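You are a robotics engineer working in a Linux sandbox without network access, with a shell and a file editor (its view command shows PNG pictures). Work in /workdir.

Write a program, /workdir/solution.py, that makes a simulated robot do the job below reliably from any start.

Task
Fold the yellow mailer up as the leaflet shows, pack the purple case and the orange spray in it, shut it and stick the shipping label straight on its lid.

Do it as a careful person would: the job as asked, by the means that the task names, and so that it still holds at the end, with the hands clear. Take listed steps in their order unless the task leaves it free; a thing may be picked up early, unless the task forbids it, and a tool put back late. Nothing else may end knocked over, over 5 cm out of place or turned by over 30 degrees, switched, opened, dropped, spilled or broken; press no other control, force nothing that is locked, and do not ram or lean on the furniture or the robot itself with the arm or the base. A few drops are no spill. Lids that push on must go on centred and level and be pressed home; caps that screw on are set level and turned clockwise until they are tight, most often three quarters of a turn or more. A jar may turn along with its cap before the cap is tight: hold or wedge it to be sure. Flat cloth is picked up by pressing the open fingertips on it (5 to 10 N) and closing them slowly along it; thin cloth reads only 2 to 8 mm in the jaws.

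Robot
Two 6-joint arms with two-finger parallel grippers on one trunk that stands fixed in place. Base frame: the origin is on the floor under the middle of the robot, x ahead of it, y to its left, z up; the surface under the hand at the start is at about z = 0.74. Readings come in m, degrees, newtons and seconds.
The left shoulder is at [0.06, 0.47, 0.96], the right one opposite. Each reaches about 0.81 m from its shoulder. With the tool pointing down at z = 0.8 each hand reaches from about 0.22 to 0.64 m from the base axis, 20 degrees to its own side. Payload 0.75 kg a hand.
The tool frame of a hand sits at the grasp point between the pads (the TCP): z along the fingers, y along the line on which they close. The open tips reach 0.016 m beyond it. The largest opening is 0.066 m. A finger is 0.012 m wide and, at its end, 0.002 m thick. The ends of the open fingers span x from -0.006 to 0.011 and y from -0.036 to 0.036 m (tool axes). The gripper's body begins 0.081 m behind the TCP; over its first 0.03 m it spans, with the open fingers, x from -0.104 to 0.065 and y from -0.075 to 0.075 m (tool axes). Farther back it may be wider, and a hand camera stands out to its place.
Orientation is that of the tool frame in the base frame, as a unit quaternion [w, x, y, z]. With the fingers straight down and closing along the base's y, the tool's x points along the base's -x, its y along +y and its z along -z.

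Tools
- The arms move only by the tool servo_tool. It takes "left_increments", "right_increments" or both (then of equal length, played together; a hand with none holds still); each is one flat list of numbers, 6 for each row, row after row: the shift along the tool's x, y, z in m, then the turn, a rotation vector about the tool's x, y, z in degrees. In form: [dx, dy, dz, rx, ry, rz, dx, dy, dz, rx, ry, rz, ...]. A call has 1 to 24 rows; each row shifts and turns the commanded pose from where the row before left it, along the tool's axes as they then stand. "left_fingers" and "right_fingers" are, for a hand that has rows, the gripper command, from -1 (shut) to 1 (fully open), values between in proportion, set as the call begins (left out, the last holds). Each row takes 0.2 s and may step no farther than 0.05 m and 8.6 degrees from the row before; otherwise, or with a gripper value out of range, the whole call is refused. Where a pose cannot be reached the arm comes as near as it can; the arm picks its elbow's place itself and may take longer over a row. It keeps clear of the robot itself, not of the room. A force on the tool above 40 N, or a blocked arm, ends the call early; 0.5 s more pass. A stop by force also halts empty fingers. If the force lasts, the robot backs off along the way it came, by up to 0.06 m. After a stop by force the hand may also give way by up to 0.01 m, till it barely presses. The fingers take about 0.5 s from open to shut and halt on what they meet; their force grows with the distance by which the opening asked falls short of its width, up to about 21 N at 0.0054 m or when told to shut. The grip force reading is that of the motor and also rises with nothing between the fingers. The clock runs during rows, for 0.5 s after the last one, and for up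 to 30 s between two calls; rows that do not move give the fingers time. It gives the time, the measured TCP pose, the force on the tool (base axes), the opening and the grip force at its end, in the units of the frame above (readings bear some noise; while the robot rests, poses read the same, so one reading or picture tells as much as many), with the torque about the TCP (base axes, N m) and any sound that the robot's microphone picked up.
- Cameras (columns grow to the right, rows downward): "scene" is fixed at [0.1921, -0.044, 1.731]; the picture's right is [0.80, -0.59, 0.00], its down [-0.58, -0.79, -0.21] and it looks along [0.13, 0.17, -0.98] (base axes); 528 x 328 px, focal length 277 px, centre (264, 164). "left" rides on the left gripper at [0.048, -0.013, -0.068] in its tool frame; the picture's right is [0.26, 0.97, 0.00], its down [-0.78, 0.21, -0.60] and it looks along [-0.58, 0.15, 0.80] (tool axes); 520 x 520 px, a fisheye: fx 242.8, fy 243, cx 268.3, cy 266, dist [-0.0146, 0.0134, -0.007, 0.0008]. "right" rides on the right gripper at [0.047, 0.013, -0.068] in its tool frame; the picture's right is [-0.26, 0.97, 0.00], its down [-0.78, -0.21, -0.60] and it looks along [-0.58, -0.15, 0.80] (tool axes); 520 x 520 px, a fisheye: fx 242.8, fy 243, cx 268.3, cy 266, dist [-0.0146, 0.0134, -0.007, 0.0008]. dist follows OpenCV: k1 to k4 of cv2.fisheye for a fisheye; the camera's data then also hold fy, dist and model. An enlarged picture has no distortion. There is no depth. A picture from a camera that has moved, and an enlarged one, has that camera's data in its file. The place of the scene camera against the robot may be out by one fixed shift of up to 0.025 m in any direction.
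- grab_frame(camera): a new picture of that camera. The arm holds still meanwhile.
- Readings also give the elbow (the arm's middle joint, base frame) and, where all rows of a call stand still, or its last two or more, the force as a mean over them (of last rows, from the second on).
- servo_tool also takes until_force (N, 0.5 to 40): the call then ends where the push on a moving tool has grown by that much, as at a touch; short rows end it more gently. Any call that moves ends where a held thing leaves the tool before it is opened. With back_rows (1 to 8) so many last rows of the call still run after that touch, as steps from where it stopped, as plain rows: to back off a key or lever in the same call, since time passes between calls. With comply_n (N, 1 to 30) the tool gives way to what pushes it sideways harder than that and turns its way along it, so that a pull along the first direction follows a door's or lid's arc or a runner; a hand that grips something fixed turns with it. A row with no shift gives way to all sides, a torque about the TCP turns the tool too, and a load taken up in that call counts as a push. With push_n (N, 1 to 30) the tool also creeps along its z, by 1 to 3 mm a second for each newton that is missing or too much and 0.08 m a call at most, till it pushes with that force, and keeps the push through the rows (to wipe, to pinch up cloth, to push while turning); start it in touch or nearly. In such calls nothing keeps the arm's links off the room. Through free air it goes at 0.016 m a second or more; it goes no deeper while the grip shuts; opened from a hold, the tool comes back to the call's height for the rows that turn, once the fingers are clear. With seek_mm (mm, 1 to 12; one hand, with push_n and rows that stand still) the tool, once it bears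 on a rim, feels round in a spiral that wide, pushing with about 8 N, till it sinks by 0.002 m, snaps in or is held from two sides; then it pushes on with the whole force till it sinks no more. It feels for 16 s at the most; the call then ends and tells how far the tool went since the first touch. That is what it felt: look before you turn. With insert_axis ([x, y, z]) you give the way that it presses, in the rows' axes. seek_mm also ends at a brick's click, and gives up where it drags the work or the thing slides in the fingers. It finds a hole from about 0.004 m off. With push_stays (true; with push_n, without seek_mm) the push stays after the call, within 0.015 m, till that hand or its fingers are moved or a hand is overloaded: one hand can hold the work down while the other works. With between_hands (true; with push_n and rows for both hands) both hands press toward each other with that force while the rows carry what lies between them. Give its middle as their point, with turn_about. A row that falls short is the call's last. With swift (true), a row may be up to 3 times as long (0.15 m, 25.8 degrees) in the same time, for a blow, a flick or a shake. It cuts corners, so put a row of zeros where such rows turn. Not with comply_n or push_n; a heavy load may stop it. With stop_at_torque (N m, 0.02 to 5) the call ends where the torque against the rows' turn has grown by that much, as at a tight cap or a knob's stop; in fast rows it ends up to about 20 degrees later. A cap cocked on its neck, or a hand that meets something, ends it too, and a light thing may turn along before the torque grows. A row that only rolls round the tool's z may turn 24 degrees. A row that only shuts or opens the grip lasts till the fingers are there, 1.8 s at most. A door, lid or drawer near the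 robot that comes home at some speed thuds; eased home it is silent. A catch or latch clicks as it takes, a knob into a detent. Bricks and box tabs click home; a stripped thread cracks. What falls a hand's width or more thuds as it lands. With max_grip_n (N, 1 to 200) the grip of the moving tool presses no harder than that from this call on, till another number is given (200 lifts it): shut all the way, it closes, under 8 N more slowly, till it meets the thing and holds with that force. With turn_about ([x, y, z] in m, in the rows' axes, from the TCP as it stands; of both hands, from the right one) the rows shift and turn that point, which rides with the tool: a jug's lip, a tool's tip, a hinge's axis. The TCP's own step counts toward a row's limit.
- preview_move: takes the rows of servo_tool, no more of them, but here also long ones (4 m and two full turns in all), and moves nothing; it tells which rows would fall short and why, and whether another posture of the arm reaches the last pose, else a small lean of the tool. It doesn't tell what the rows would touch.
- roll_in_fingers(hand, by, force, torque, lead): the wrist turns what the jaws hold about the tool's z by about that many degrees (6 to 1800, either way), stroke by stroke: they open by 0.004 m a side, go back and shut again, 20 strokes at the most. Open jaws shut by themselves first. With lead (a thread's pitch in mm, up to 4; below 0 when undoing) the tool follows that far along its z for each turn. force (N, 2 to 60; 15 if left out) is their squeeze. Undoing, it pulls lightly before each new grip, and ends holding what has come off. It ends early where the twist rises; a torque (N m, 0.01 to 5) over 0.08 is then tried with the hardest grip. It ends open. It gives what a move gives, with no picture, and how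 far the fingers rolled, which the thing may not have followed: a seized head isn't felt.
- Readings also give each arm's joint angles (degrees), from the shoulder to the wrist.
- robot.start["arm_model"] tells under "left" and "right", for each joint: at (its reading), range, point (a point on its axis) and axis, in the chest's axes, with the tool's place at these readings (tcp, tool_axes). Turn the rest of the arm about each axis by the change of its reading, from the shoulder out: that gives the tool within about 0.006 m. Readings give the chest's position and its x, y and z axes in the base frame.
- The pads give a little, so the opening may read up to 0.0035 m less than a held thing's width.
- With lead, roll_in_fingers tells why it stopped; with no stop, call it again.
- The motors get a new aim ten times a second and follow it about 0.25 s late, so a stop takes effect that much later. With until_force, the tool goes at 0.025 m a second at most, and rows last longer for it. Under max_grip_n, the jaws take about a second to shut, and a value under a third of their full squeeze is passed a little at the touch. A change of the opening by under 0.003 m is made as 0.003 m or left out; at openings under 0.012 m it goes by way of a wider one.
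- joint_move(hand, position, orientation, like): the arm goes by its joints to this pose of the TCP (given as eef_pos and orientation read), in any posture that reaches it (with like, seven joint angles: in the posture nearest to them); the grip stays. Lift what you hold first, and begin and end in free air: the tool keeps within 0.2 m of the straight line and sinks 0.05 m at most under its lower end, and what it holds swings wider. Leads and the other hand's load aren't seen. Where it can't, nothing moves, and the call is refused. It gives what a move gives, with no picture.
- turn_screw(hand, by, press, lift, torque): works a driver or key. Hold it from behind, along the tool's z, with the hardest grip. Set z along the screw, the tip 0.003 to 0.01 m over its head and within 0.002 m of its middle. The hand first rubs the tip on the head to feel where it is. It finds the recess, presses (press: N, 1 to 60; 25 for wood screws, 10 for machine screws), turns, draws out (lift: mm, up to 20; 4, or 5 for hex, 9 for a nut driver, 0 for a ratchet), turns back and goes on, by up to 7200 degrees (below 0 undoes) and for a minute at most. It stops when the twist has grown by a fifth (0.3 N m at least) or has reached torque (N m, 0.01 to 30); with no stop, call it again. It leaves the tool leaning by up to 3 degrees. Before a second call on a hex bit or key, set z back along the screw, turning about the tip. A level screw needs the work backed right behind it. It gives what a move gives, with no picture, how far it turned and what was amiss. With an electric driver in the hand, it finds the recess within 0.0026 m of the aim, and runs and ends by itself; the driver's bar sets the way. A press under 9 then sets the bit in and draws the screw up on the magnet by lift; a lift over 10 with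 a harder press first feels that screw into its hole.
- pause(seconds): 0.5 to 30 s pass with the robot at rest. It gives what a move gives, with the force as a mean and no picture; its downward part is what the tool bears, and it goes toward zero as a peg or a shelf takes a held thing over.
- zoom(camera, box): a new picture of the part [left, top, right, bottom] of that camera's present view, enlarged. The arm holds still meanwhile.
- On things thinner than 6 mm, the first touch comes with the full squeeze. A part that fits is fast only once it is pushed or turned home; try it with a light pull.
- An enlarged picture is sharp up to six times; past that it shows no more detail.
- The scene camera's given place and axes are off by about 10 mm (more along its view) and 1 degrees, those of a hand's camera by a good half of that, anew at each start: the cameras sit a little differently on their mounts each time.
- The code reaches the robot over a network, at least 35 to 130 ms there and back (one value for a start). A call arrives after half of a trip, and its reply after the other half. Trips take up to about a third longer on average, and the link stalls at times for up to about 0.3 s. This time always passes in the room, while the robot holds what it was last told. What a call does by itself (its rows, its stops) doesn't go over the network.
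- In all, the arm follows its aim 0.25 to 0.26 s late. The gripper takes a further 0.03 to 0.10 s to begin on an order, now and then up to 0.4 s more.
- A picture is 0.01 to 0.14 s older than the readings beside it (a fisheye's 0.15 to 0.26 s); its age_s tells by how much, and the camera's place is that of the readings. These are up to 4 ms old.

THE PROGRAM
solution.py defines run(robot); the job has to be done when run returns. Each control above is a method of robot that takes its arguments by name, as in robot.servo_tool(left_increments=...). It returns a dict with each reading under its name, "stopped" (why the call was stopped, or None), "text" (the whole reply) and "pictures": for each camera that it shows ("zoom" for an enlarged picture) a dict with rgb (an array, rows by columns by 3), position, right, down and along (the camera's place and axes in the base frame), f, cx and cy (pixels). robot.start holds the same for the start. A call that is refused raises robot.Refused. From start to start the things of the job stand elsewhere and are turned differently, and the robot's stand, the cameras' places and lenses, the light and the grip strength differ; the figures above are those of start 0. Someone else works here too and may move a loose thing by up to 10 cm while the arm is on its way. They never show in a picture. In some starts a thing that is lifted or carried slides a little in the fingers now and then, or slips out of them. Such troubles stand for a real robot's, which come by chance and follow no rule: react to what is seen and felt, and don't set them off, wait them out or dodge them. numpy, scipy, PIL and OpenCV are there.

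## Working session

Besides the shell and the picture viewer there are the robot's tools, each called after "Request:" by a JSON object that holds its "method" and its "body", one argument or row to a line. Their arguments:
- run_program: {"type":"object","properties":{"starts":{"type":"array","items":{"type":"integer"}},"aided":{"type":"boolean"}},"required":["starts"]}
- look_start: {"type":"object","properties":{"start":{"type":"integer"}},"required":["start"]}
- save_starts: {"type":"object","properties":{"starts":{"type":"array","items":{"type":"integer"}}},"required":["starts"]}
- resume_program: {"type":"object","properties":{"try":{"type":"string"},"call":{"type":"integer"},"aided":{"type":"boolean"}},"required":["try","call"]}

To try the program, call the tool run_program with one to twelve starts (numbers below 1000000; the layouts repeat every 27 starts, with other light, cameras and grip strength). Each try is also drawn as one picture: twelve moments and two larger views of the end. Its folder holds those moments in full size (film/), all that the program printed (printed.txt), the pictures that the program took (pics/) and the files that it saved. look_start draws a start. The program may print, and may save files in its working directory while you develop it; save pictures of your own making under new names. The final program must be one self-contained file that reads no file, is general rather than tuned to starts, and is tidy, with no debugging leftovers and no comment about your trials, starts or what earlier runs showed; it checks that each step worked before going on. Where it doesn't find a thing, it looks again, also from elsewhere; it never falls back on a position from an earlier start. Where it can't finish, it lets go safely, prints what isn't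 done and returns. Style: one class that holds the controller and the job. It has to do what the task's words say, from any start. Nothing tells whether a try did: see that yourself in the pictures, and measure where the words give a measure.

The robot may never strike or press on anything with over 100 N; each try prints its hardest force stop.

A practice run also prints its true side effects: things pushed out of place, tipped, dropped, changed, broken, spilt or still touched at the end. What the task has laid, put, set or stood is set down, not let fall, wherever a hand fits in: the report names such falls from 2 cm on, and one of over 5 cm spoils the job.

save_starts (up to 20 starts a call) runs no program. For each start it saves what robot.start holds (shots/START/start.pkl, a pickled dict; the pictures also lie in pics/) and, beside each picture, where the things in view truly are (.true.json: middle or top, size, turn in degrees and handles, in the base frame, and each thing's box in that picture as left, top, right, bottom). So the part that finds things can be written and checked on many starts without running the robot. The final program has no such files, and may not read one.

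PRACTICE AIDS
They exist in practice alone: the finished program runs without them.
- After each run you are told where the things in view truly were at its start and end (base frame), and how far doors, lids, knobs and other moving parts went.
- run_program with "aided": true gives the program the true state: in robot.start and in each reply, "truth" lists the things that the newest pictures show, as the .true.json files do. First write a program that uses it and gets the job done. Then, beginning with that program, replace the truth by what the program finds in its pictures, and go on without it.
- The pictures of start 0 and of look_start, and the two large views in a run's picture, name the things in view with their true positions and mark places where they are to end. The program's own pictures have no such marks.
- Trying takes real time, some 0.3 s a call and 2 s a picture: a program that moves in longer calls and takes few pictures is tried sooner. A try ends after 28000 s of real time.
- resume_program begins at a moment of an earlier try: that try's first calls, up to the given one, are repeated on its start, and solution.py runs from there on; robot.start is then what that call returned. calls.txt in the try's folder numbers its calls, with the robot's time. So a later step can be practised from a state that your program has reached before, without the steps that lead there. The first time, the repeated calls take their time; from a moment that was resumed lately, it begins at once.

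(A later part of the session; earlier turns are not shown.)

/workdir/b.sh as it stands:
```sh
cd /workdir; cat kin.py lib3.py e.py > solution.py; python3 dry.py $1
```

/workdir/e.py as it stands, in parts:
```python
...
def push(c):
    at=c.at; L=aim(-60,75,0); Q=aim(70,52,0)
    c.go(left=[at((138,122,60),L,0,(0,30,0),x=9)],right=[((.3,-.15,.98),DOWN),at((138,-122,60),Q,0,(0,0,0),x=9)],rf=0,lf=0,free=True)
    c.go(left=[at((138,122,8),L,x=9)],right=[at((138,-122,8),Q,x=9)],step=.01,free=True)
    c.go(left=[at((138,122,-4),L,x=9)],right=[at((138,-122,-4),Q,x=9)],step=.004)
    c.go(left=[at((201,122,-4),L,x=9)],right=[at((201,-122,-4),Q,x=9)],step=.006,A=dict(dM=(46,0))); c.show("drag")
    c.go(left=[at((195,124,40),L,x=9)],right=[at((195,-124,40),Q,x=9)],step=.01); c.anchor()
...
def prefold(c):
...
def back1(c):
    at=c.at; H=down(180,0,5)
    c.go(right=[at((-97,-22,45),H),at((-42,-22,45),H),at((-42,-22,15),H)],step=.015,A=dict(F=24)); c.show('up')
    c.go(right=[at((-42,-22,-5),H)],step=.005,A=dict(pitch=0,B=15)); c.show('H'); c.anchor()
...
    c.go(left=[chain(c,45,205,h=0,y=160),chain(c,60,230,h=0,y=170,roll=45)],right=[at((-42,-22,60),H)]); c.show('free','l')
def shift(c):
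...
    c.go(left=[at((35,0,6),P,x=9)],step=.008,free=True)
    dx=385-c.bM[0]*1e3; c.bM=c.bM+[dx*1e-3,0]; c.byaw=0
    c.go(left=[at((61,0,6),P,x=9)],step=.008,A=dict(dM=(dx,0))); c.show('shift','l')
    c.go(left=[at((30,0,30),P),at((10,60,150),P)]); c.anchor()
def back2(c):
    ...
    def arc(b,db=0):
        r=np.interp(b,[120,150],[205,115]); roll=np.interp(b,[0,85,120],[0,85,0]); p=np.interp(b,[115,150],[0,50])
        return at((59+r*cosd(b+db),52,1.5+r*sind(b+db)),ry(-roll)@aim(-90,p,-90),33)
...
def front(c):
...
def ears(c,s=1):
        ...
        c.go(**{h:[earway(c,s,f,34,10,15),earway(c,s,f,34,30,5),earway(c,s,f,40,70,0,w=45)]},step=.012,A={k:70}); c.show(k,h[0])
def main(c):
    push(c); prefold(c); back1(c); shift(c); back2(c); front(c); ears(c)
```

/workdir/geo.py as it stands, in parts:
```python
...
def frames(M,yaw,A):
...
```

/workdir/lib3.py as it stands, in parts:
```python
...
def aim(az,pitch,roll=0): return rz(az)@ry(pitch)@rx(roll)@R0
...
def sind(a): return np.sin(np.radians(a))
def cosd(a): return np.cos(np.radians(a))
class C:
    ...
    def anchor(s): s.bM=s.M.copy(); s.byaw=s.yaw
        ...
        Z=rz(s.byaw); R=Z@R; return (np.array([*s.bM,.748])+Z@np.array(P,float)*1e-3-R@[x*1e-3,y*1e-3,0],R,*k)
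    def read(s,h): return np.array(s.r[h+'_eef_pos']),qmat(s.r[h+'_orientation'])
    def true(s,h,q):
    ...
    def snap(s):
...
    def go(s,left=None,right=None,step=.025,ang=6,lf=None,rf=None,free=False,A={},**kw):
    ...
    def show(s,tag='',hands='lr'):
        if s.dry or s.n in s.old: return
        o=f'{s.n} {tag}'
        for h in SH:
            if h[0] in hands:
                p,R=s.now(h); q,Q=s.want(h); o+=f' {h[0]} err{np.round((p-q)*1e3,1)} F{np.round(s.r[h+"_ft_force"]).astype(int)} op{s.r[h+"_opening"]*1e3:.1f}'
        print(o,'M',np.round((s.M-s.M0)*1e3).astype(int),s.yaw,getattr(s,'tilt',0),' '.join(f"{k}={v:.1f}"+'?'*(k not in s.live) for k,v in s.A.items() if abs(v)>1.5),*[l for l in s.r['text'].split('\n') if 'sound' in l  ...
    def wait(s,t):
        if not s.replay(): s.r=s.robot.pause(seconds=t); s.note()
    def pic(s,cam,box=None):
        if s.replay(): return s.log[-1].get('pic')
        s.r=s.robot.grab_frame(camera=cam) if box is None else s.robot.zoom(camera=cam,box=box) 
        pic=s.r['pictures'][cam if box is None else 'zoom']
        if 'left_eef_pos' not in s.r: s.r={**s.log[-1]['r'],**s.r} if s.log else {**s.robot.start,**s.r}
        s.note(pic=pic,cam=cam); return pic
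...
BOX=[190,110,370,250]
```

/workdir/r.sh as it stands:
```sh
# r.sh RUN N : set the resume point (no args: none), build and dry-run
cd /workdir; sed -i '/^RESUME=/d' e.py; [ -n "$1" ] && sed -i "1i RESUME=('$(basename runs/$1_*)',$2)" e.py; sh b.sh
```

```bash
cd /workdir
python3 - <<'E'
s=open('lib3.py').read()
s=s.replace("    def read(s,h):","""    def on(s,k,P,**A):
        "flat millimetres on panel k -> box millimetres"
        R,t=geo.frames((0,0),0,{**s.A,**A})[k]; return R@np.array(P,float)+(t-[0,0,.748])*1e3
    def read(s,h):""")
open('lib3.py','w').write(s)
s=open('e.py').read()
s=s[:s.index('def main')]+'''def tip(c):
    at=c.at; c.anchor(); T=aim(90,10); W=aim(-90,40,-90); x0,_,z0=c.on('tuck',(264,0,0))
    c.go(right=[at((22,-122,40),aim(82,47)),at((22,-150,150),aim(82,30)),at((x0+25,-150,z0),T,-33)],left=[at((22,225,90),W,33)],rf=66,lf=66,free=True)
    c.go(right=[at((x0+25,-52,z0),T,-33)],free=True)
    A=dict(B=92,lid=14); arc=lambda t:at(c.on('tuck',(264,-52,0),pitch=t,**A),T,-33)
    c.go(right=[arc(0)],step=.015,A=A); c.show('push','r')
    c.go(right=[arc(t) for t in(10,20,30)],step=.012,A=dict(pitch=30)); c.show('tip','r')
    c.go(left=[at((22,232,30),W,33),at((22,226,18),W,33),at((22,195,11),W,33)],step=.01); c.show('under','l'); c.snap()
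    c.go(right=[arc(20),arc(10),arc(0),at((x0+25,-52,z0),T,-33)],step=.015,A=dict(pitch=0,B=65,lid=7,Lo=13)); c.show('down','r')
    c.go(right=[at((x0+25,-150,z0),T,-33)]); c.anchor(); G=aim(82,60)
    c.go(right=[at((-12,-150,130),aim(82,45)),at((-12,-68,90),G),at((-12,-68,25),G)],rf=36,free=True)
    c.go(right=[at((-12,-68,-5),G)],step=.005); c.show('H'); c.anchor()
def side(f,r,s=1): return s*(88+r*cosd(f)),1.5+r*sind(f)
def raise_(c):
    at=c.at
    def pad(f):
        p=np.interp(f,[30,90],[40,45]); y,z=side(f,134.5); l=28
        if f<p: y,z=y-l*cosd(p),z-l*sind(p)-1.5
        else: y,z=side(f,134.5-l); y+=2*sind(f); z-=2*cosd(f)
        return at((22,y,z),aim(-90,p,-90),33)
    c.go(left=[pad(f) for f in np.linspace(15,50,6)],step=.015,A=dict(Lo=50)); c.show('raise','l')
    c.go(left=[pad(f) for f in np.linspace(58,98,6)],step=.015,A=dict(Lo=90,Lfe=92,Lbe=92)); c.show('raise','l'); c.snap(); c.wait(6); c.show('held','l')
    c.go(left=[pad(f) for f in np.linspace(90,30,6)],A=dict(Lo=45)); c.show('back','l')
    c.go(left=[at((22,235,105),aim(-90,40,-90),33)]); c.show('free','l'); c.pic('scene',BOX)
def main(c):
    push(c); prefold(c); back1(c); shift(c); back2(c); front(c); ears(c); tip(c); raise_(c)
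'''
open('e.py','w').write(s)
E
sh r.sh 035 61
```

```text
   touch F 84(121,52) 100(108,37) 92(105,37) 104(103,37) 124(102,37) 138(102,37)
   touch Lbe 0(99,140) 34(93,140) 54(87,138) 86(75,122) 122(76,121) 142(77,128)
   touch Lfe - 30(100,140) 52(96,139) 86(75,121) 122(76,120) 144(76,127)
62 J {'l': [0, 19, 119, -65, 61, 40], 'r': [23, 44, 78, 94, 67, -118]} | 
63 J {'r': [32, 53, 60, 94, 58, -109]} | 
64 J {'r': [42, 32, 99, 113, 54, -132]} | r.f/tuck=-1
65 J {'r': [54, 20, 117, 130, 50, -146]} | 
66 J {'l': [-5, 32, 118, -75, 53, 52]} | 
67 J {'r': [32, 53, 60, 94, 58, -109]} | r.f/lid=-1 r.f/Rw=-1 l.f/Li=2
68 J {'r': [23, 44, 78, 94, 67, -118]} | 
69 J {'r': [51, 44, 81, 30, 34, -51]} dqr=12 | 
70 J {'r': [51, 47, 81, 33, 31, -54]} | r.f/floor=-1 r.f/board=-8 r.f/table=0 r.f/Ro=2 r.f/Rfe=5 r.rail/Rfe=5
71 J {'l': [-11, 21, 117, -69, 53, 35]} | 
72 J {'l': [-25, 21, 108, -64, 46, 17]} | 
74 J {'l': [-7, 26, 118, -72, 54, 45]} | 
75 J {'l': [2, 17, 118, -63, 63, 38]} | 
```

Request:
{"method": "resume_program", "body": {
  "try": "035_start0",
  "call": 61,
  "aided": true
}}

```text
start 0: the program ran to its end; ended at 207 s after 8 calls; force stops 0; side effects: none; picture: runs/036_start0/film.png
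truly, at the start (base frame, m): yellow mailer middle [0.3, 0.076, 0.749], turned -90.0 degrees; purple case middle [0.306, 0.376, 0.759], turned -174.0 degrees; yellow mailer inside top [0.304, 0.076, 0.751], turned -90.0 degrees; orange spray middle [0.539, 0.348, 0.765], turned -96.0 degrees; shipping label middle [0.41, -0.236, 0.823], turned -90.0 degrees; yellow mailer right back ear middle [0.389, -0.035, 0.749], turned to 0.0 degrees (shut 90.0, open 0.0); yellow mailer right outer wall middle [0.3, -0.044, 0.749], turned to 0.0 degrees (shut 90.0, open 0.0); yellow mailer right wall top middle [0.3, -0.079, 0.749], turned to -0.0 degrees (shut 90.0, open 0.0); yellow mailer right inner wall middle [0.3, -0.113, 0.749], turned to -0.0 degrees (shut 90.0, open 0.0); yellow mailer back wall middle [0.391, 0.076, 0.749], turned to -0.0 degrees (shut 90.0, open 0.0); packing board middle [0.392, 0.076, 0.744], turned -90.0 degrees; yellow mailer right lid wing middle [0.48, -0.024, 0.749], turned to 0.0 degrees (shut 90.0, open 0.0); yellow mailer right front ear middle [0.211, -0.035, 0.749], turned to -0.0 degrees (shut 90.0, open 0.0); yellow mailer lid middle [0.479, 0.076, 0.749], turned to 0.0 degrees (shut 90.0, open 0.0); yellow mailer front wall middle [0.21, 0.076, 0.749], turned to 0.0 degrees (shut 90.0, open 0.0); label feeder middle [0.453, -0.236, 0.785], turned -90.0 degrees
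truly, at the end (base frame, m): yellow mailer middle [0.329, 0.074, 0.749], turned -111.0 degrees; purple case middle [0.306, 0.376, 0.759], turned -174.0 degrees; yellow mailer inside top [0.332, 0.072, 0.751], turned -111.0 degrees; orange spray middle [0.54, 0.349, 0.765], turned -96.0 degrees; shipping label middle [0.41, -0.236, 0.823], turned -90.0 degrees; yellow mailer left inner wall middle [0.398, 0.25, 0.75], turned to 0.0 degrees (shut 90.0, open 0.0); yellow mailer left wall top middle [0.385, 0.218, 0.75], turned to 0.0 degrees (shut 90.0, open 0.0); yellow mailer left outer wall middle [0.372, 0.185, 0.75], turned to 0.0 degrees (shut 90.0, open 0.0); yellow mailer left back ear middle [0.413, 0.141, 0.788], turned to 70.6 degrees (shut 90.0, open 0.0); yellow mailer right front ear middle [0.227, -0.006, 0.779], turned to 1.4 degrees (shut 90.0, open 0.0); yellow mailer left front ear middle [0.324, 0.176, 0.785], turned to 71.6 degrees (shut 90.0, open 0.0); yellow mailer right wall top middle [0.272, -0.071, 0.75], turned to 0.6 degrees (shut 90.0, open 0.0); yellow mailer right lid wing middle [0.402, -0.063, 0.855], turned to -0.1 degrees (shut 90.0, open 0.0); yellow mailer right inner wall middle [0.26, -0.103, 0.75], turned to 0.2 degrees (shut 90.0, open 0.0); yellow mailer right outer wall middle [0.285, -0.038, 0.749], turned to 0.0 degrees (shut 90.0, open 0.0); yellow mailer right back ear middle [0.358, -0.057, 0.775], turned to -0.8 degrees (shut 90.0, open 0.0)
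truly, parts that move: yellow mailer right back ear turns from 90 (shut) to 0 (open) degrees: 0 at the start, -0.9 to 0 on the way, -0.8 at the end; yellow mailer right outer wall turns from 90 (shut) to 0 (open) degrees: 0 at the start, 0 to 0.2 on the way, 0 at the end; yellow mailer right wall top turns from 90 (shut) to 0 (open) degrees: -0 at the start, -0 to 0.7 on the way, 0.6 at the end; yellow mailer right inner wall turns from 90 (shut) to 0 (open) degrees: -0 at the start, -0 to 0.2 on the way, 0.2 at the end; yellow mailer back wall turns from 90 (shut) to 0 (open) degrees: -0 at the start, -0 to 87.3 on the way, 58.2 at the end; yellow mailer right lid wing turns from 90 (shut) to 0 (open) degrees: 0 at the start, -0.1 to 0 on the way, -0.1 at the end; yellow mailer right front ear turns from 90 (shut) to 0 (open) degrees: -0 at the start, -4.2 to 2.3 on the way, 1.4 at the end; yellow mailer lid turns from 90 (shut) to 0 (open) degrees: 0 at the start, 0 to 8.3 on the way, 4.9 at the end
64 push r err[ 1.5 -1.3  1.1] F[11  8 -6] op66.0 M [68 13] -10.0 0 Lbe=70.7 lid=7.2 B=87.3 F=76.5 Lfe=71.7
65 tip r err[ 2.1 -0.9  0.7] F[ 9  9 -6] op66.0 M [14 10] -36.0 3 Lbe=70.7 lid=8.2 B=95.7 F=73.4 Rfe=2.2 Lfe=71.7
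66 under l err[-0.2 -2.   0.9] F[-7  2  4] op66.0 M [14 10] -36.0 3 Lbe=70.7 lid=8.3 B=95.7 F=73.4 Rfe=2.3 Lfe=71.7
67 down r err[1.  1.1 1. ] F[-17  -9   3] op66.0 M [29 -3] -21.0 7 Lbe=70.6 lid=5.5 B=58.4 F=83.3 Rfe=2.3? Lfe=71.6
69 right hand out of reach, approached as far as the arm can: row 11 (row 11: the arm can't take that pose from this posture; short by 0.005 m and 1.0 degrees)
ERR clipped
```

```bash
cd /workdir && ls && cat e.py
```

```text
__pycache__
b.sh
cal0.pkl
dry.py
e.py
geo.py
kin.py
lib0.py
lib1.py
lib2.py
lib3.py
pics
pv.py
r.sh
runs
shots
solution.py
start0
tmp
tools.py
vis.py
RESUME=('035_start0',61)
def push(c):
    at=c.at; L=aim(-60,75,0); Q=aim(70,52,0)
    c.go(left=[at((138,122,60),L,0,(0,30,0),x=9)],right=[((.3,-.15,.98),DOWN),at((138,-122,60),Q,0,(0,0,0),x=9)],rf=0,lf=0,free=True)
    c.go(left=[at((138,122,8),L,x=9)],right=[at((138,-122,8),Q,x=9)],step=.01,free=True)
    c.go(left=[at((138,122,-4),L,x=9)],right=[at((138,-122,-4),Q,x=9)],step=.004)
    c.go(left=[at((201,122,-4),L,x=9)],right=[at((201,-122,-4),Q,x=9)],step=.006,A=dict(dM=(46,0))); c.show("drag")
    c.go(left=[at((195,124,40),L,x=9)],right=[at((195,-124,40),Q,x=9)],step=.01); c.anchor()
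def chain(c,a,r,x0=59,h=33,y=52,dx=0,p=0,az=-90,roll=None): return c.at((x0+dx+r*cosd(a),y,1.5+r*sind(a)),ry(-(a if roll is None else roll))@aim(az,p,-90),h)
def prefold(c):
    at=c.at; H=down(180,-3,5); W=aim(-70,40,-90)
    c.go(left=[at((285,100,50),W,33,(-60,40,0))],right=[at((-97,-22,70),H,0,(0,40,-110))],lf=66,free=True)
    c.go(left=[at((285,90,8),W,33)],right=[at((-97,-22,14),H)],step=.015,free=True)
    c.go(left=[at((285,85,-5),W,33)],right=[at((-97,-22,-5),H)],step=.004); c.show()
    c.go(left=[at((285,59,-5),W,33)],step=.005); c.show('in','l')
    low=chain(c,8,338,-59,y=56,p=30,az=-80)
    c.go(left=[at((285,58,8),W,33),low,chain(c,20,326,-59,p=15)],step=.008,A=dict(pitch=11,F=11,B=8,lid=6)); c.show('lift','l')
    arc=lambda b: chain(c,b,322,-59,p=max(0,30-b)*1.5,roll=b+5)
    c.go(left=[arc(b) for b in np.linspace(30,80,8)],step=.025,A=dict(pitch=70,F=70,B=11,lid=8)); c.show('pre','l')
    c.go(left=[arc(b) for b in(70,60,50,40,30,20)]+[chain(c,10,326,-59,y=56,p=30,az=-80)],step=.025,A=dict(pitch=9,F=9,B=2,lid=0)); c.show('pre','l')
def back1(c):
    at=c.at; H=down(180,0,5)
    c.go(right=[at((-97,-22,45),H),at((-42,-22,45),H),at((-42,-22,15),H)],step=.015,A=dict(F=24)); c.show('up')
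    c.go(right=[at((-42,-22,-5),H)],step=.005,A=dict(pitch=0,B=15)); c.show('H'); c.anchor()
    c.go(left=[chain(c,b,205,p=max(0,45-b),roll=min(b,85)) for b in np.linspace(25,108,10)],A=dict(B=100,lid=8)); c.show('fold','l')
    c.go(left=[chain(c,b,205) for b in(85,70,55)]+[chain(c,45,205,h=0)],A=dict(B=45,lid=0)); c.show('back','l')
    c.go(left=[chain(c,45,205,h=0,y=160),chain(c,60,230,h=0,y=170,roll=45)],right=[at((-42,-22,60),H)]); c.show('free','l')
def shift(c):
    at=c.at; c.anchor(); G=aim(82,47); P=down(180,15)
    c.go(right=[at((-27,-135,70),G,0,(60,20,-60))],rf=50,free=True)
    c.go(left=[at((0,150,170),P,0,(0,60,150)),at((10,0,100),P),at((25,0,30),P)],free=True)
    c.go(left=[at((35,0,6),P,x=9)],step=.008,free=True)
    dx=385-c.bM[0]*1e3; c.bM=c.bM+[dx*1e-3,0]; c.byaw=0
    c.go(left=[at((61,0,6),P,x=9)],step=.008,A=dict(dM=(dx,0))); c.show('shift','l')
    c.go(left=[at((30,0,30),P),at((10,60,150),P)]); c.anchor()
def back2(c):
    at=c.at; G=aim(82,47)
    c.go(right=[at((-27,-135,15),G)],left=[(*chain(c,50,205,h=0,y=190),(-100,80,80)),chain(c,45,205,h=0,y=110)],free=True)
    c.go(right=[at((-27,-135,-7),G)],left=[chain(c,45,205,h=0)],step=.01); c.show('H')
    def arc(b,db=0):
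        r=np.interp(b,[120,150],[205,115]); roll=np.interp(b,[0,85,120],[0,85,0]); p=np.interp(b,[115,150],[0,50])
        return at((59+r*cosd(b+db),52,1.5+r*sind(b+db)),ry(-roll)@aim(-90,p,-90),33)
    c.go(left=[arc(b) for b in np.linspace(45,85,5)],A=dict(B=83)); c.show('fold','l')
    c.go(left=[arc(b) for b in np.linspace(90,120,5)],A=dict(B=122)); c.show('fold','l')
    c.go(left=[arc(b) for b in np.linspace(125,148,6)],A=dict(B=140,lid=15)); c.show('fold','l')
    c.go(left=[arc(148,-10),arc(148,-20),arc(135,-15),arc(125,-20),arc(120,-30),arc(120,-45),arc(120,-55)],A=dict(B=72,lid=3)); c.show('back','l')
    c.go(left=[at((150,170,190),aim(-90,0,-90),33)]); c.show('free','l')
def front(c):
    at=c.at; c.anchor(); G=aim(82,47); op=40
    def pad(f,gap=0):
        lam=np.interp(f,[24,100],[10,20]); R=down(-90,lam)
        if f<90+lam: x,z=-59-63.2*cosd(f)-2.5-gap+18*sind(lam),1.5+63.2*sind(f)-18*cosd(lam)
        else: x,z=-59-45*cosd(f)-2.5*sind(f),1.5+45*sind(f)-2.5*cosd(f)
        return at((x,-30,z),R,-op/2)
    c.go(right=[at((-27,-135,25),G),at((22,-122,25),G)],left=[at((-80,230,170),aim(-90,50),0,(-40,40,30)),(*at((-130,60,130),down(-90,10),-op/2),(0,50,0))],rf=36,lf=op,free=True)
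    c.go(right=[at((22,-122,-7),G)],left=[at((-125,-30,60),down(-90,10),-op/2),pad(24,8)],step=.01,free='left'); c.show('H'); c.anchor()
    c.go(left=[pad(24)],step=.004); c.show('touch','l')
    c.go(left=[pad(f) for f in np.linspace(30,66,7)],A=dict(F=66)); c.show('fold','l')
    c.go(left=[pad(f) for f in np.linspace(72,108,6)],A=dict(F=108)); c.show('fold','l')
    c.touch('left',[pad(f) for f in(30,60,90,110,130,143)],'F')
    for k in range(3):
        c.go(left=[pad(f) for f in np.linspace(111,143,5)],A=dict(F=140)); c.show('fold','l')
        if not k: c.snap()
        c.go(left=[pad(f) for f in(130,115,100,85,70,60)],A=dict(F=75)); c.show('back','l')
        if k<2: c.go(left=[pad(f) for f in(70,80,90,100)],A=dict(F=100))
    c.go(left=[at((-105,-30,110),down(-90,15),-op/2)]); c.show('free','l')
    c.go(left=[pad(60,8),pad(60)]+[pad(f) for f in np.linspace(70,143,9)],A=dict(F=135)); c.show('fold','l')
    c.wait(20); c.show('held','l')
    c.go(left=[pad(f) for f in(130,115,100,85,70,60)],A=dict(F=75)); c.show('back','l')
    c.go(left=[at((-105,-30,110),down(-90,15),-op/2)]); c.show('free','l')
def earway(c,s,f,u,v,d,p=52,w=13):
    th=c.A['F' if f<0 else 'B']
    return c.at((f*(59+w*cosd(th)-u*sind(th)),s*(85+v),1.5+w*sind(th)+u*cosd(th)),aim(s*(-90+f*d),p,s*(f>0)*np.interp(u,[-24,12],[30,0])))
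EAR=[(-24,43,-10,52,19),(12,43,-10,52,15),(28,31,-3,52),(34,8,10,52),(33,-14,20,52),(29,-30,26,52)]
def ears(c,s=1):
    at=c.at; c.anchor(); h='left' if s>0 else 'right'; n='L' if s>0 else 'R'
    for f in(1,-1):
        k=n+('fe' if f<0 else 'be'); W=[earway(c,s,f,*e) for e in EAR]; W0=earway(c,s,f,-24,70,-10,w=40)
        if f>0: c.go(left=[at((-60,200,130),aim(-90,55),0,(-20,40,40)),at((90,190,60),aim(-100,52,30))],lf=0,free=True)
        else: c.go(left=[at((-30,185,60),aim(-90,52)),at((-90,180,50),aim(-80,52))],free=True)
        c.go(**{h:[W0,W[0]]},step=.01,free=True); c.touch(h,W,k)
        c.go(**{h:W[1:4]},step=.008,A={k:80}); c.show(k,h[0])
        c.go(**{h:W[4:]},step=.008,A={k:135}); c.show(k,h[0]); c.snap()
        c.go(**{h:[earway(c,s,f,34,10,15),earway(c,s,f,34,30,5),earway(c,s,f,40,70,0,w=45)]},step=.012,A={k:70}); c.show(k,h[0])
def tip(c):
    at=c.at; c.anchor(); T=aim(90,10); W=aim(-90,40,-90); x0,_,z0=c.on('tuck',(264,0,0))
    c.go(right=[at((22,-122,40),aim(82,47)),at((22,-150,150),aim(82,30)),at((x0+25,-150,z0),T,-33)],left=[at((22,225,90),W,33)],rf=66,lf=66,free=True)
    c.go(right=[at((x0+25,-52,z0),T,-33)],free=True)
    A=dict(B=92,lid=14); arc=lambda t:at(c.on('tuck',(264,-52,0),pitch=t,**A),T,-33)
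    c.go(right=[arc(0)],step=.015,A=A); c.show('push','r')
    c.go(right=[arc(t) for t in(10,20,30)],step=.012,A=dict(pitch=30)); c.show('tip','r')
    c.go(left=[at((22,232,30),W,33),at((22,226,18),W,33),at((22,195,11),W,33)],step=.01); c.show('under','l'); c.snap()
    c.go(right=[arc(20),arc(10),arc(0),at((x0+25,-52,z0),T,-33)],step=.015,A=dict(pitch=0,B=65,lid=7,Lo=13)); c.show('down','r')
    c.go(right=[at((x0+25,-150,z0),T,-33)]); c.anchor(); G=aim(82,60)
    c.go(right=[at((-12,-150,130),aim(82,45)),at((-12,-68,90),G),at((-12,-68,25),G)],rf=36,free=True)
    c.go(right=[at((-12,-68,-5),G)],step=.005); c.show('H'); c.anchor()
def side(f,r,s=1): return s*(88+r*cosd(f)),1.5+r*sind(f)
def raise_(c):
    at=c.at
    def pad(f):
        p=np.interp(f,[30,90],[40,45]); y,z=side(f,134.5); l=28
        if f<p: y,z=y-l*cosd(p),z-l*sind(p)-1.5
        else: y,z=side(f,134.5-l); y+=2*sind(f); z-=2*cosd(f)
        return at((22,y,z),aim(-90,p,-90),33)
    c.go(left=[pad(f) for f in np.linspace(15,50,6)],step=.015,A=dict(Lo=50)); c.show('raise','l')
    c.go(left=[pad(f) for f in np.linspace(58,98,6)],step=.015,A=dict(Lo=90,Lfe=92,Lbe=92)); c.show('raise','l'); c.snap(); c.wait(6); c.show('held','l')
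    c.go(left=[pad(f) for f in np.linspace(90,30,6)],A=dict(Lo=45)); c.show('back','l')
    c.go(left=[at((22,235,105),aim(-90,40,-90),33)]); c.show('free','l'); c.pic('scene',BOX)
def main(c):
    push(c); prefold(c); back1(c); shift(c); back2(c); front(c); ears(c); tip(c); raise_(c)
```

```bash
cd /workdir && cat lib3.py && cat b.sh r.sh
```

```text
import json, pickle, os, sys
sys.path.insert(0,'/workdir'); import geo
np.set_printoptions(precision=4,suppress=True,linewidth=200)
TIP=np.array([0,0,.017])
def aim(az,pitch,roll=0): return rz(az)@ry(pitch)@rx(roll)@R0
def down(az,tx=0,ty=0):
    "mount toward az; fingers point down and by tx, ty degrees toward +x, +y"
    return rot([ty,-tx,0])@aim(az,90)
def sind(a): return np.sin(np.radians(a))
def cosd(a): return np.cos(np.radians(a))
class C:
    def __init__(s,robot,cal='/workdir/cal0.pkl',resume=None):
        s.robot=robot; s.r=robot.start; s.log=[]; s.n=0; s.cal=pickle.load(open(cal,'rb')); s.dry=type(robot).__name__=='Dry'
        s.qc={h:ik(h,*s.read(h),joints(s.r,h)) for h in SH}; s.op={h:.066 for h in SH}
        s.qd=dict(s.qc); s.dir={h:np.zeros(6) for h in SH}; s.trim={h:(np.array([[.17,0,0,0,0],[.9,.07,-.22,-.14,0],[.38,.03,0,-.1,0],[.2,0,-.3,-.2,0],[.12,.2,.12,-.5,0],[.2,0,.25,0,0]]),np.array([np.diag(np.square(v)) for v in [[.07,0,.07,0,.1],[.2,.03,.25,.04,.1],[.12,.03,.15,.08,.1],[.1,.1,.3,.3,.1],[.08,.1,.12,.2,.1],[.1,0,.3,0,.1]]])) for h in SH}
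        s.M0=np.array([.3,.076] if resume else [t for t in s.r['truth'] if t['name']=='yellow mailer'][0]['centre'][:2]); s.M=s.M0.copy(); s.yaw=0; s.A={}; s.ims=[]; s.seen={}; s.bM=s.M.copy(); s.byaw=0; s.things={t['name']:t for t in s.r['truth']}
        s.old={l['n']:l for l in pickle.load(open(f'/workdir/runs/{resume[0]}/log.pkl','rb')) if l['n']<=resume[1]} if resume else {}
        if resume: s.M0=s.old[1]['state'][5].copy()
    def replay(s):
        "calls that were made in the earlier try are not made again"
        if s.n+1 not in s.old: return False
        l=s.old[s.n+1]; s.n+=1; s.r=l['r']; s.log.append(l); s.live=[]
        s.qc,s.qd,s.dir,s.trim,s.op,s.M,s.yaw,s.A,s.bM,s.byaw,s.things=[dict(v) if isinstance(v,dict) else v for v in l['state']]
        return True
    def state(s): return (dict(s.qc),dict(s.qd),dict(s.dir),dict(s.trim),dict(s.op),s.M,s.yaw,dict(s.A),s.bM,s.byaw,dict(s.things))
    def anchor(s): s.bM=s.M.copy(); s.byaw=s.yaw
    def at(s,P,R,y=0,*k,x=3.5):
        "box millimetres (z over the board) -> waypoint; y = offset of the touching point along the tool's y"
        Z=rz(s.byaw); R=Z@R; return (np.array([*s.bM,.748])+Z@np.array(P,float)*1e-3-R@[x*1e-3,y*1e-3,0],R,*k)
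    def on(s,k,P,**A):
        "flat millimetres on panel k -> box millimetres"
        R,t=geo.frames((0,0),0,{**s.A,**A})[k]; return R@np.array(P,float)+(t-[0,0,.748])*1e3
    def read(s,h): return np.array(s.r[h+'_eef_pos']),qmat(s.r[h+'_orientation'])
    def true(s,h,q):
        a=s.cal[h]; p,R=fk(h,q+a[0]); B=rot(a[2,3:]); R=B@R
        return SH[h]+B@(p-SH[h])+a[2,:3]*1e-3+R@TIP,R
    def solve(s,h,p,R,near):
        a=s.cal[h]; B=rot(a[2,3:]); q=ik(h,SH[h]+B.T@(p-R@TIP-a[2,:3]*1e-3-SH[h]),B.T@R,near+a[0])
        if q is None or (q-a[0]<LO+2).any() or (q-a[0]>HI-2).any(): raise RuntimeError(f'unreachable {h} {p} {q}')
        return q-a[0]
    def q(s,h): return ik(h,*s.read(h),joints(s.r,h))
    def now(s,h): return s.true(h,s.q(h))
    def want(s,h): return s.true(h,s.qd[h])
    def feat(s,h,q,d):
        g=grav(h,q)-[0,6.5,3.6,0,0,0]; return np.c_[d,d*np.where([0,1,1,0,0,0],g,abs(g)),np.ones(6),g,np.ones(6)]
    def lead(s,h,q,d): return (s.feat(h,q,d)*s.trim[h][0]).sum(1)*(not s.dry)
    def learn(s,h,moved):
        W,P=s.trim[h]; W=W.copy(); P=P.copy(); q=s.q(h); F=s.feat(h,q,s.dir[h]); keep=np.exp(-moved/25)
        for j in range(6):
            A=np.diag([1,1,1,1,keep]); W[j]=A@W[j]; P[j]=A@P[j]@A; P[j][4,4]+=(1-keep**2)*.15**2+.03**2
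            if abs(s.dir[h][j])<1: continue
            k=P[j]@F[j]/(F[j]@P[j]@F[j]+[.13,.15,.18,.4,.2,.4][j]**2); W[j]+=k*np.clip(s.qc[h][j]-q[j]-F[j]@W[j],-.8,.8); P[j]-=np.outer(k,F[j]@P[j])
        s.trim[h]=(W,P)
    def plan(s,h,way,step,ang):
        p,R=s.want(h); q=s.qd[h]; out=[]
        for el in way:
            if len(el)==3:
                near=q if el[2] is None else np.array([0,0,90,*el[2]]); g=s.solve(h,np.array(el[0],float),el[1],near); q0=q
                path=[fk(h,q0+(g-q0)*t) for t in np.linspace(0,1,21)]
                n=int(np.ceil(20*max(max(np.linalg.norm(a[0]-b[0])/step,np.linalg.norm(rvec(a[1].T@b[1]))/ang) for a,b in zip(path,path[1:]))))
                n=max(n,int(abs(g-q0).max()/10)+1)
                out+=[q0+(g-q0)*i/n for i in range(1,n+1)]; q=g; p,R=s.true(h,q); continue
            P,Q=el
            P=p if P is None else np.array(P,float); Q=R if Q is None else Q
            w=rvec(R.T@Q); n=int(max(1,np.ceil(np.linalg.norm(P-p)/step-1e-6),np.ceil(np.linalg.norm(w)/ang-1e-6)))
            for i in range(1,n+1): q=s.solve(h,p+(P-p)*i/n,R@rot(w*i/n),q); out.append(q)
            p,R=P,Q
        return out
    def hands(s,q): return {h:geo.hand(h,*s.true(h,q[h]),s.op[h],q[h]) for h in SH}
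    def check(s,Q,A):
        out={}; n=len(next(iter(Q.values()))); A0=dict(s.A)
        for i in range(n):
            a={**A0,**{k:A0.get(k,0)+(v-A0.get(k,0))*(i+1)/n for k,v in A.items() if k!='dM'}}
            for k,v in geo.clear(s.hands({**s.qd,**{h:v[i] for h,v in Q.items()}}),geo.frames(s.M+np.array(A.get('dM',(0,0)))*1e-3*(i+1)/n,s.yaw,a),geo.room(s.M0),.006,s.things).items(): k=(k[0],k[1].rstrip('+-'),k[2]); out[k]=min(v,out.get(k,1))
        s.A.update(A); s.M=s.M+np.array(s.A.pop('dM',(0,0)))*1e-3; dq={h:np.abs(np.diff([s.qd[h]]+v,axis=0)).max() for h,v in Q.items()}
        print(s.n+1,'J',{h[0]:np.round(v[-1]).astype(int).tolist() for h,v in Q.items()},*[f'dq{h[0]}={v:.0f}' for h,v in dq.items() if v>11],'|',' '.join(f'{k[0]}.{k[1]}/{k[2]}={v*1e3:.0f}' for k,v in out.items() if k not in s.seen or v<s.seen[k]-.002)); s.seen=out
    def touch(s,h,way,k,lo=0,hi=180,op=None):
        "dev: angle to which each waypoint pushes panel k, and where it touches"
        if not s.dry: return
        o=[]
        for w in way:
            P=geo.hand(h,w[0],w[1],s.op[h] if op is None else op*1e-3); G=np.vstack(list(P.values())); tag='-'
            for a in np.arange(hi,lo-1,-2):
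                R,t=geo.frames(s.M,s.yaw,{**s.A,k:a})[k]; L=(G-t)@R; m=(abs(L[:,2])<.004)
                if m.any():
                    d=geo.polysdf(geo.PAN[k][3],L[m]); i=d.argmin()
                    if d[i]<.0005: tag=f"{a:.0f}({abs(L[m][i,0])*1e3:.0f},{abs(L[m][i,1])*1e3:.0f})"; break
            o.append(tag)
        print('   touch',k,*o)
    def snap(s):
        if s.dry and s.n not in s.old: s.ims.append(geo.draw(s.hands(s.qd),geo.frames(s.M,s.yaw,s.A),geo.room(s.M0),np.array([s.M[0]+.05,s.M[1],.85])))
    def go(s,left=None,right=None,step=.025,ang=6,lf=None,rf=None,free=False,A={},**kw):
        q0=dict(s.qd)
        if s.replay():
            while not s.log[-1].get('end',True): s.replay()
            return s.r
        Q={h:s.plan(h,w,step,ang) for h,w in(('left',left),('right',right)) if w}
        n=max(len(v) for v in Q.values())
        for v in Q.values(): v+=[v[-1]]*(n-len(v))
        for h,f in(('left',lf),('right',rf)):
            if f is not None: s.op[h]=f*1e-3
        if s.dry: s.check(Q,A)
        rows={h:[] for h in Q}
        for i in range(n):
            qc={}
            for h,v in Q.items():
                s.dir[h]=np.clip(s.dir[h]+(v[i]-s.qd[h])/.15,-1,1); s.qd[h]=v[i]; qc[h]=v[i]+s.lead(h,v[i],s.dir[h])
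            def row(h,a,b): p,R=fk(h,a); P,W=fk(h,b); return np.r_[R.T@(P-p),rvec(R.T@W)]
            k=max(int(max(np.linalg.norm(r[:3])/.048,np.linalg.norm(r[3:])/8.4))+1 for r in[row(h,s.qc[h],qc[h]) for h in Q])
            for h in Q:
                v=np.linspace(s.qc[h],qc[h],k+1); rows[h]+=[row(h,a,b) for a,b in zip(v,v[1:])]; s.qc[h]=qc[h]
        n=len(rows[h])
        for i in range(0,n,24):
            a={h+'_increments':np.ravel(v[i:i+24]).tolist() for h,v in rows.items()}
            if lf is not None: a['left_fingers']=lf/33-1
            if rf is not None: a['right_fingers']=rf/33-1
            s.r=s.robot.servo_tool(**a,**kw); s.note(end=i+24>=n)
            for l in s.r['text'].split('\n'):
                if 'out of reach' in l: print(s.n,l); raise RuntimeError('clipped')
            if s.r['stopped']: s.show('STOP'); print('STOP',s.r['stopped']); raise RuntimeError('stop')
        for h in Q:
            if free is True or (free and h in free): s.learn(h,abs(s.qd[h]-q0[h]).max())
        s.log[-1]['state']=s.state()
        return s.r
    def note(s,**extra):
        s.n+=1
        if not s.dry:
            s.live=[geo.NAMES.get(t['name'].replace('yellow mailer ','')) for t in s.r.get('truth',[])]
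            for t in s.r.get('truth',[]):
                n=t['name'].replace('yellow mailer ','')
                if n in geo.NAMES: s.A[geo.NAMES[n]]=t['now']
                elif n=='yellow mailer': s.M=np.array(t['centre'][:2]); s.yaw=(t['yaw']+180)%180-90; s.tilt=t['tilt']
                s.things[n]=t
            T={geo.NAMES.get(t['name'].replace('yellow mailer ','')):t for t in s.r.get('truth',[])}; Z=rz(s.yaw).T
            def ang(k):
                a=Z@T[k]['axis']*(1 if k[0]=='L' else -1); return np.degrees(np.arctan2(a[2]*(-1 if k[1]=='f' else 1),a[0]))%360
            for k,ks in(('F',('Lfe','Rfe')),('B',('Lbe','Rbe'))):
                for j in ks:
                    if k not in T and j in T: s.A[k]=(ang(j)+90)%360-90; s.live.append(k)
            for j in('Lw','Rw'):
                if 'B' not in s.live and j in T and 'lid' in T: s.A['B']=(ang(j)-s.A['lid']+90)%360-90; s.live.append('B')
            if 'B' not in s.live and 'lid' in T:
                d=Z@(np.array(T['lid']['centre'])-T['lid']['pivot']); s.A['B']=(np.degrees(np.arctan2(d[2],d[0]))-s.A['lid']+90)%360-90; s.live.append('B')
        s.log.append(dict(n=s.n,state=s.state(),r={k:v for k,v in s.r.items() if k!="pictures"},**extra))
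    def show(s,tag='',hands='lr'):
        if s.dry or s.n in s.old: return
        o=f'{s.n} {tag}'
        for h in SH:
            if h[0] in hands:
                p,R=s.now(h); q,Q=s.want(h); o+=f' {h[0]} err{np.round((p-q)*1e3,1)} F{np.round(s.r[h+"_ft_force"]).astype(int)} op{s.r[h+"_opening"]*1e3:.1f}'
        print(o,'M',np.round((s.M-s.M0)*1e3).astype(int),s.yaw,getattr(s,'tilt',0),' '.join(f"{k}={v:.1f}"+'?'*(k not in s.live) for k,v in s.A.items() if abs(v)>1.5),*[l for l in s.r['text'].split('\n') if 'sound' in l or 'click' in l or 'hear' in l])
    def wait(s,t):
        if not s.replay(): s.r=s.robot.pause(seconds=t); s.note()
    def pic(s,cam,box=None):
        if s.replay(): return s.log[-1].get('pic')
        s.r=s.robot.grab_frame(camera=cam) if box is None else s.robot.zoom(camera=cam,box=box) 
        pic=s.r['pictures'][cam if box is None else 'zoom']
        if 'left_eef_pos' not in s.r: s.r={**s.log[-1]['r'],**s.r} if s.log else {**s.robot.start,**s.r}
        s.note(pic=pic,cam=cam); return pic
    def save(s):
        pickle.dump(s.log,open('log.pkl','wb'))
        if s.ims: geo.cv2.imwrite('/workdir/tmp/a.png',np.vstack(s.ims)[...,::-1])
def run(robot):
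    c=C(robot,resume=globals().get('RESUME'))
    try: main(c)
    except (RuntimeError,robot.Refused) as e: print('ERR',e)
    finally: c.save()
BOX=[190,110,370,250]
cd /workdir; cat kin.py lib3.py e.py > solution.py; python3 dry.py $1
# r.sh RUN N : set the resume point (no args: none), build and dry-run
cd /workdir; sed -i '/^RESUME=/d' e.py; [ -n "$1" ] && sed -i "1i RESUME=('$(basename runs/$1_*)',$2)" e.py; sh b.sh
```

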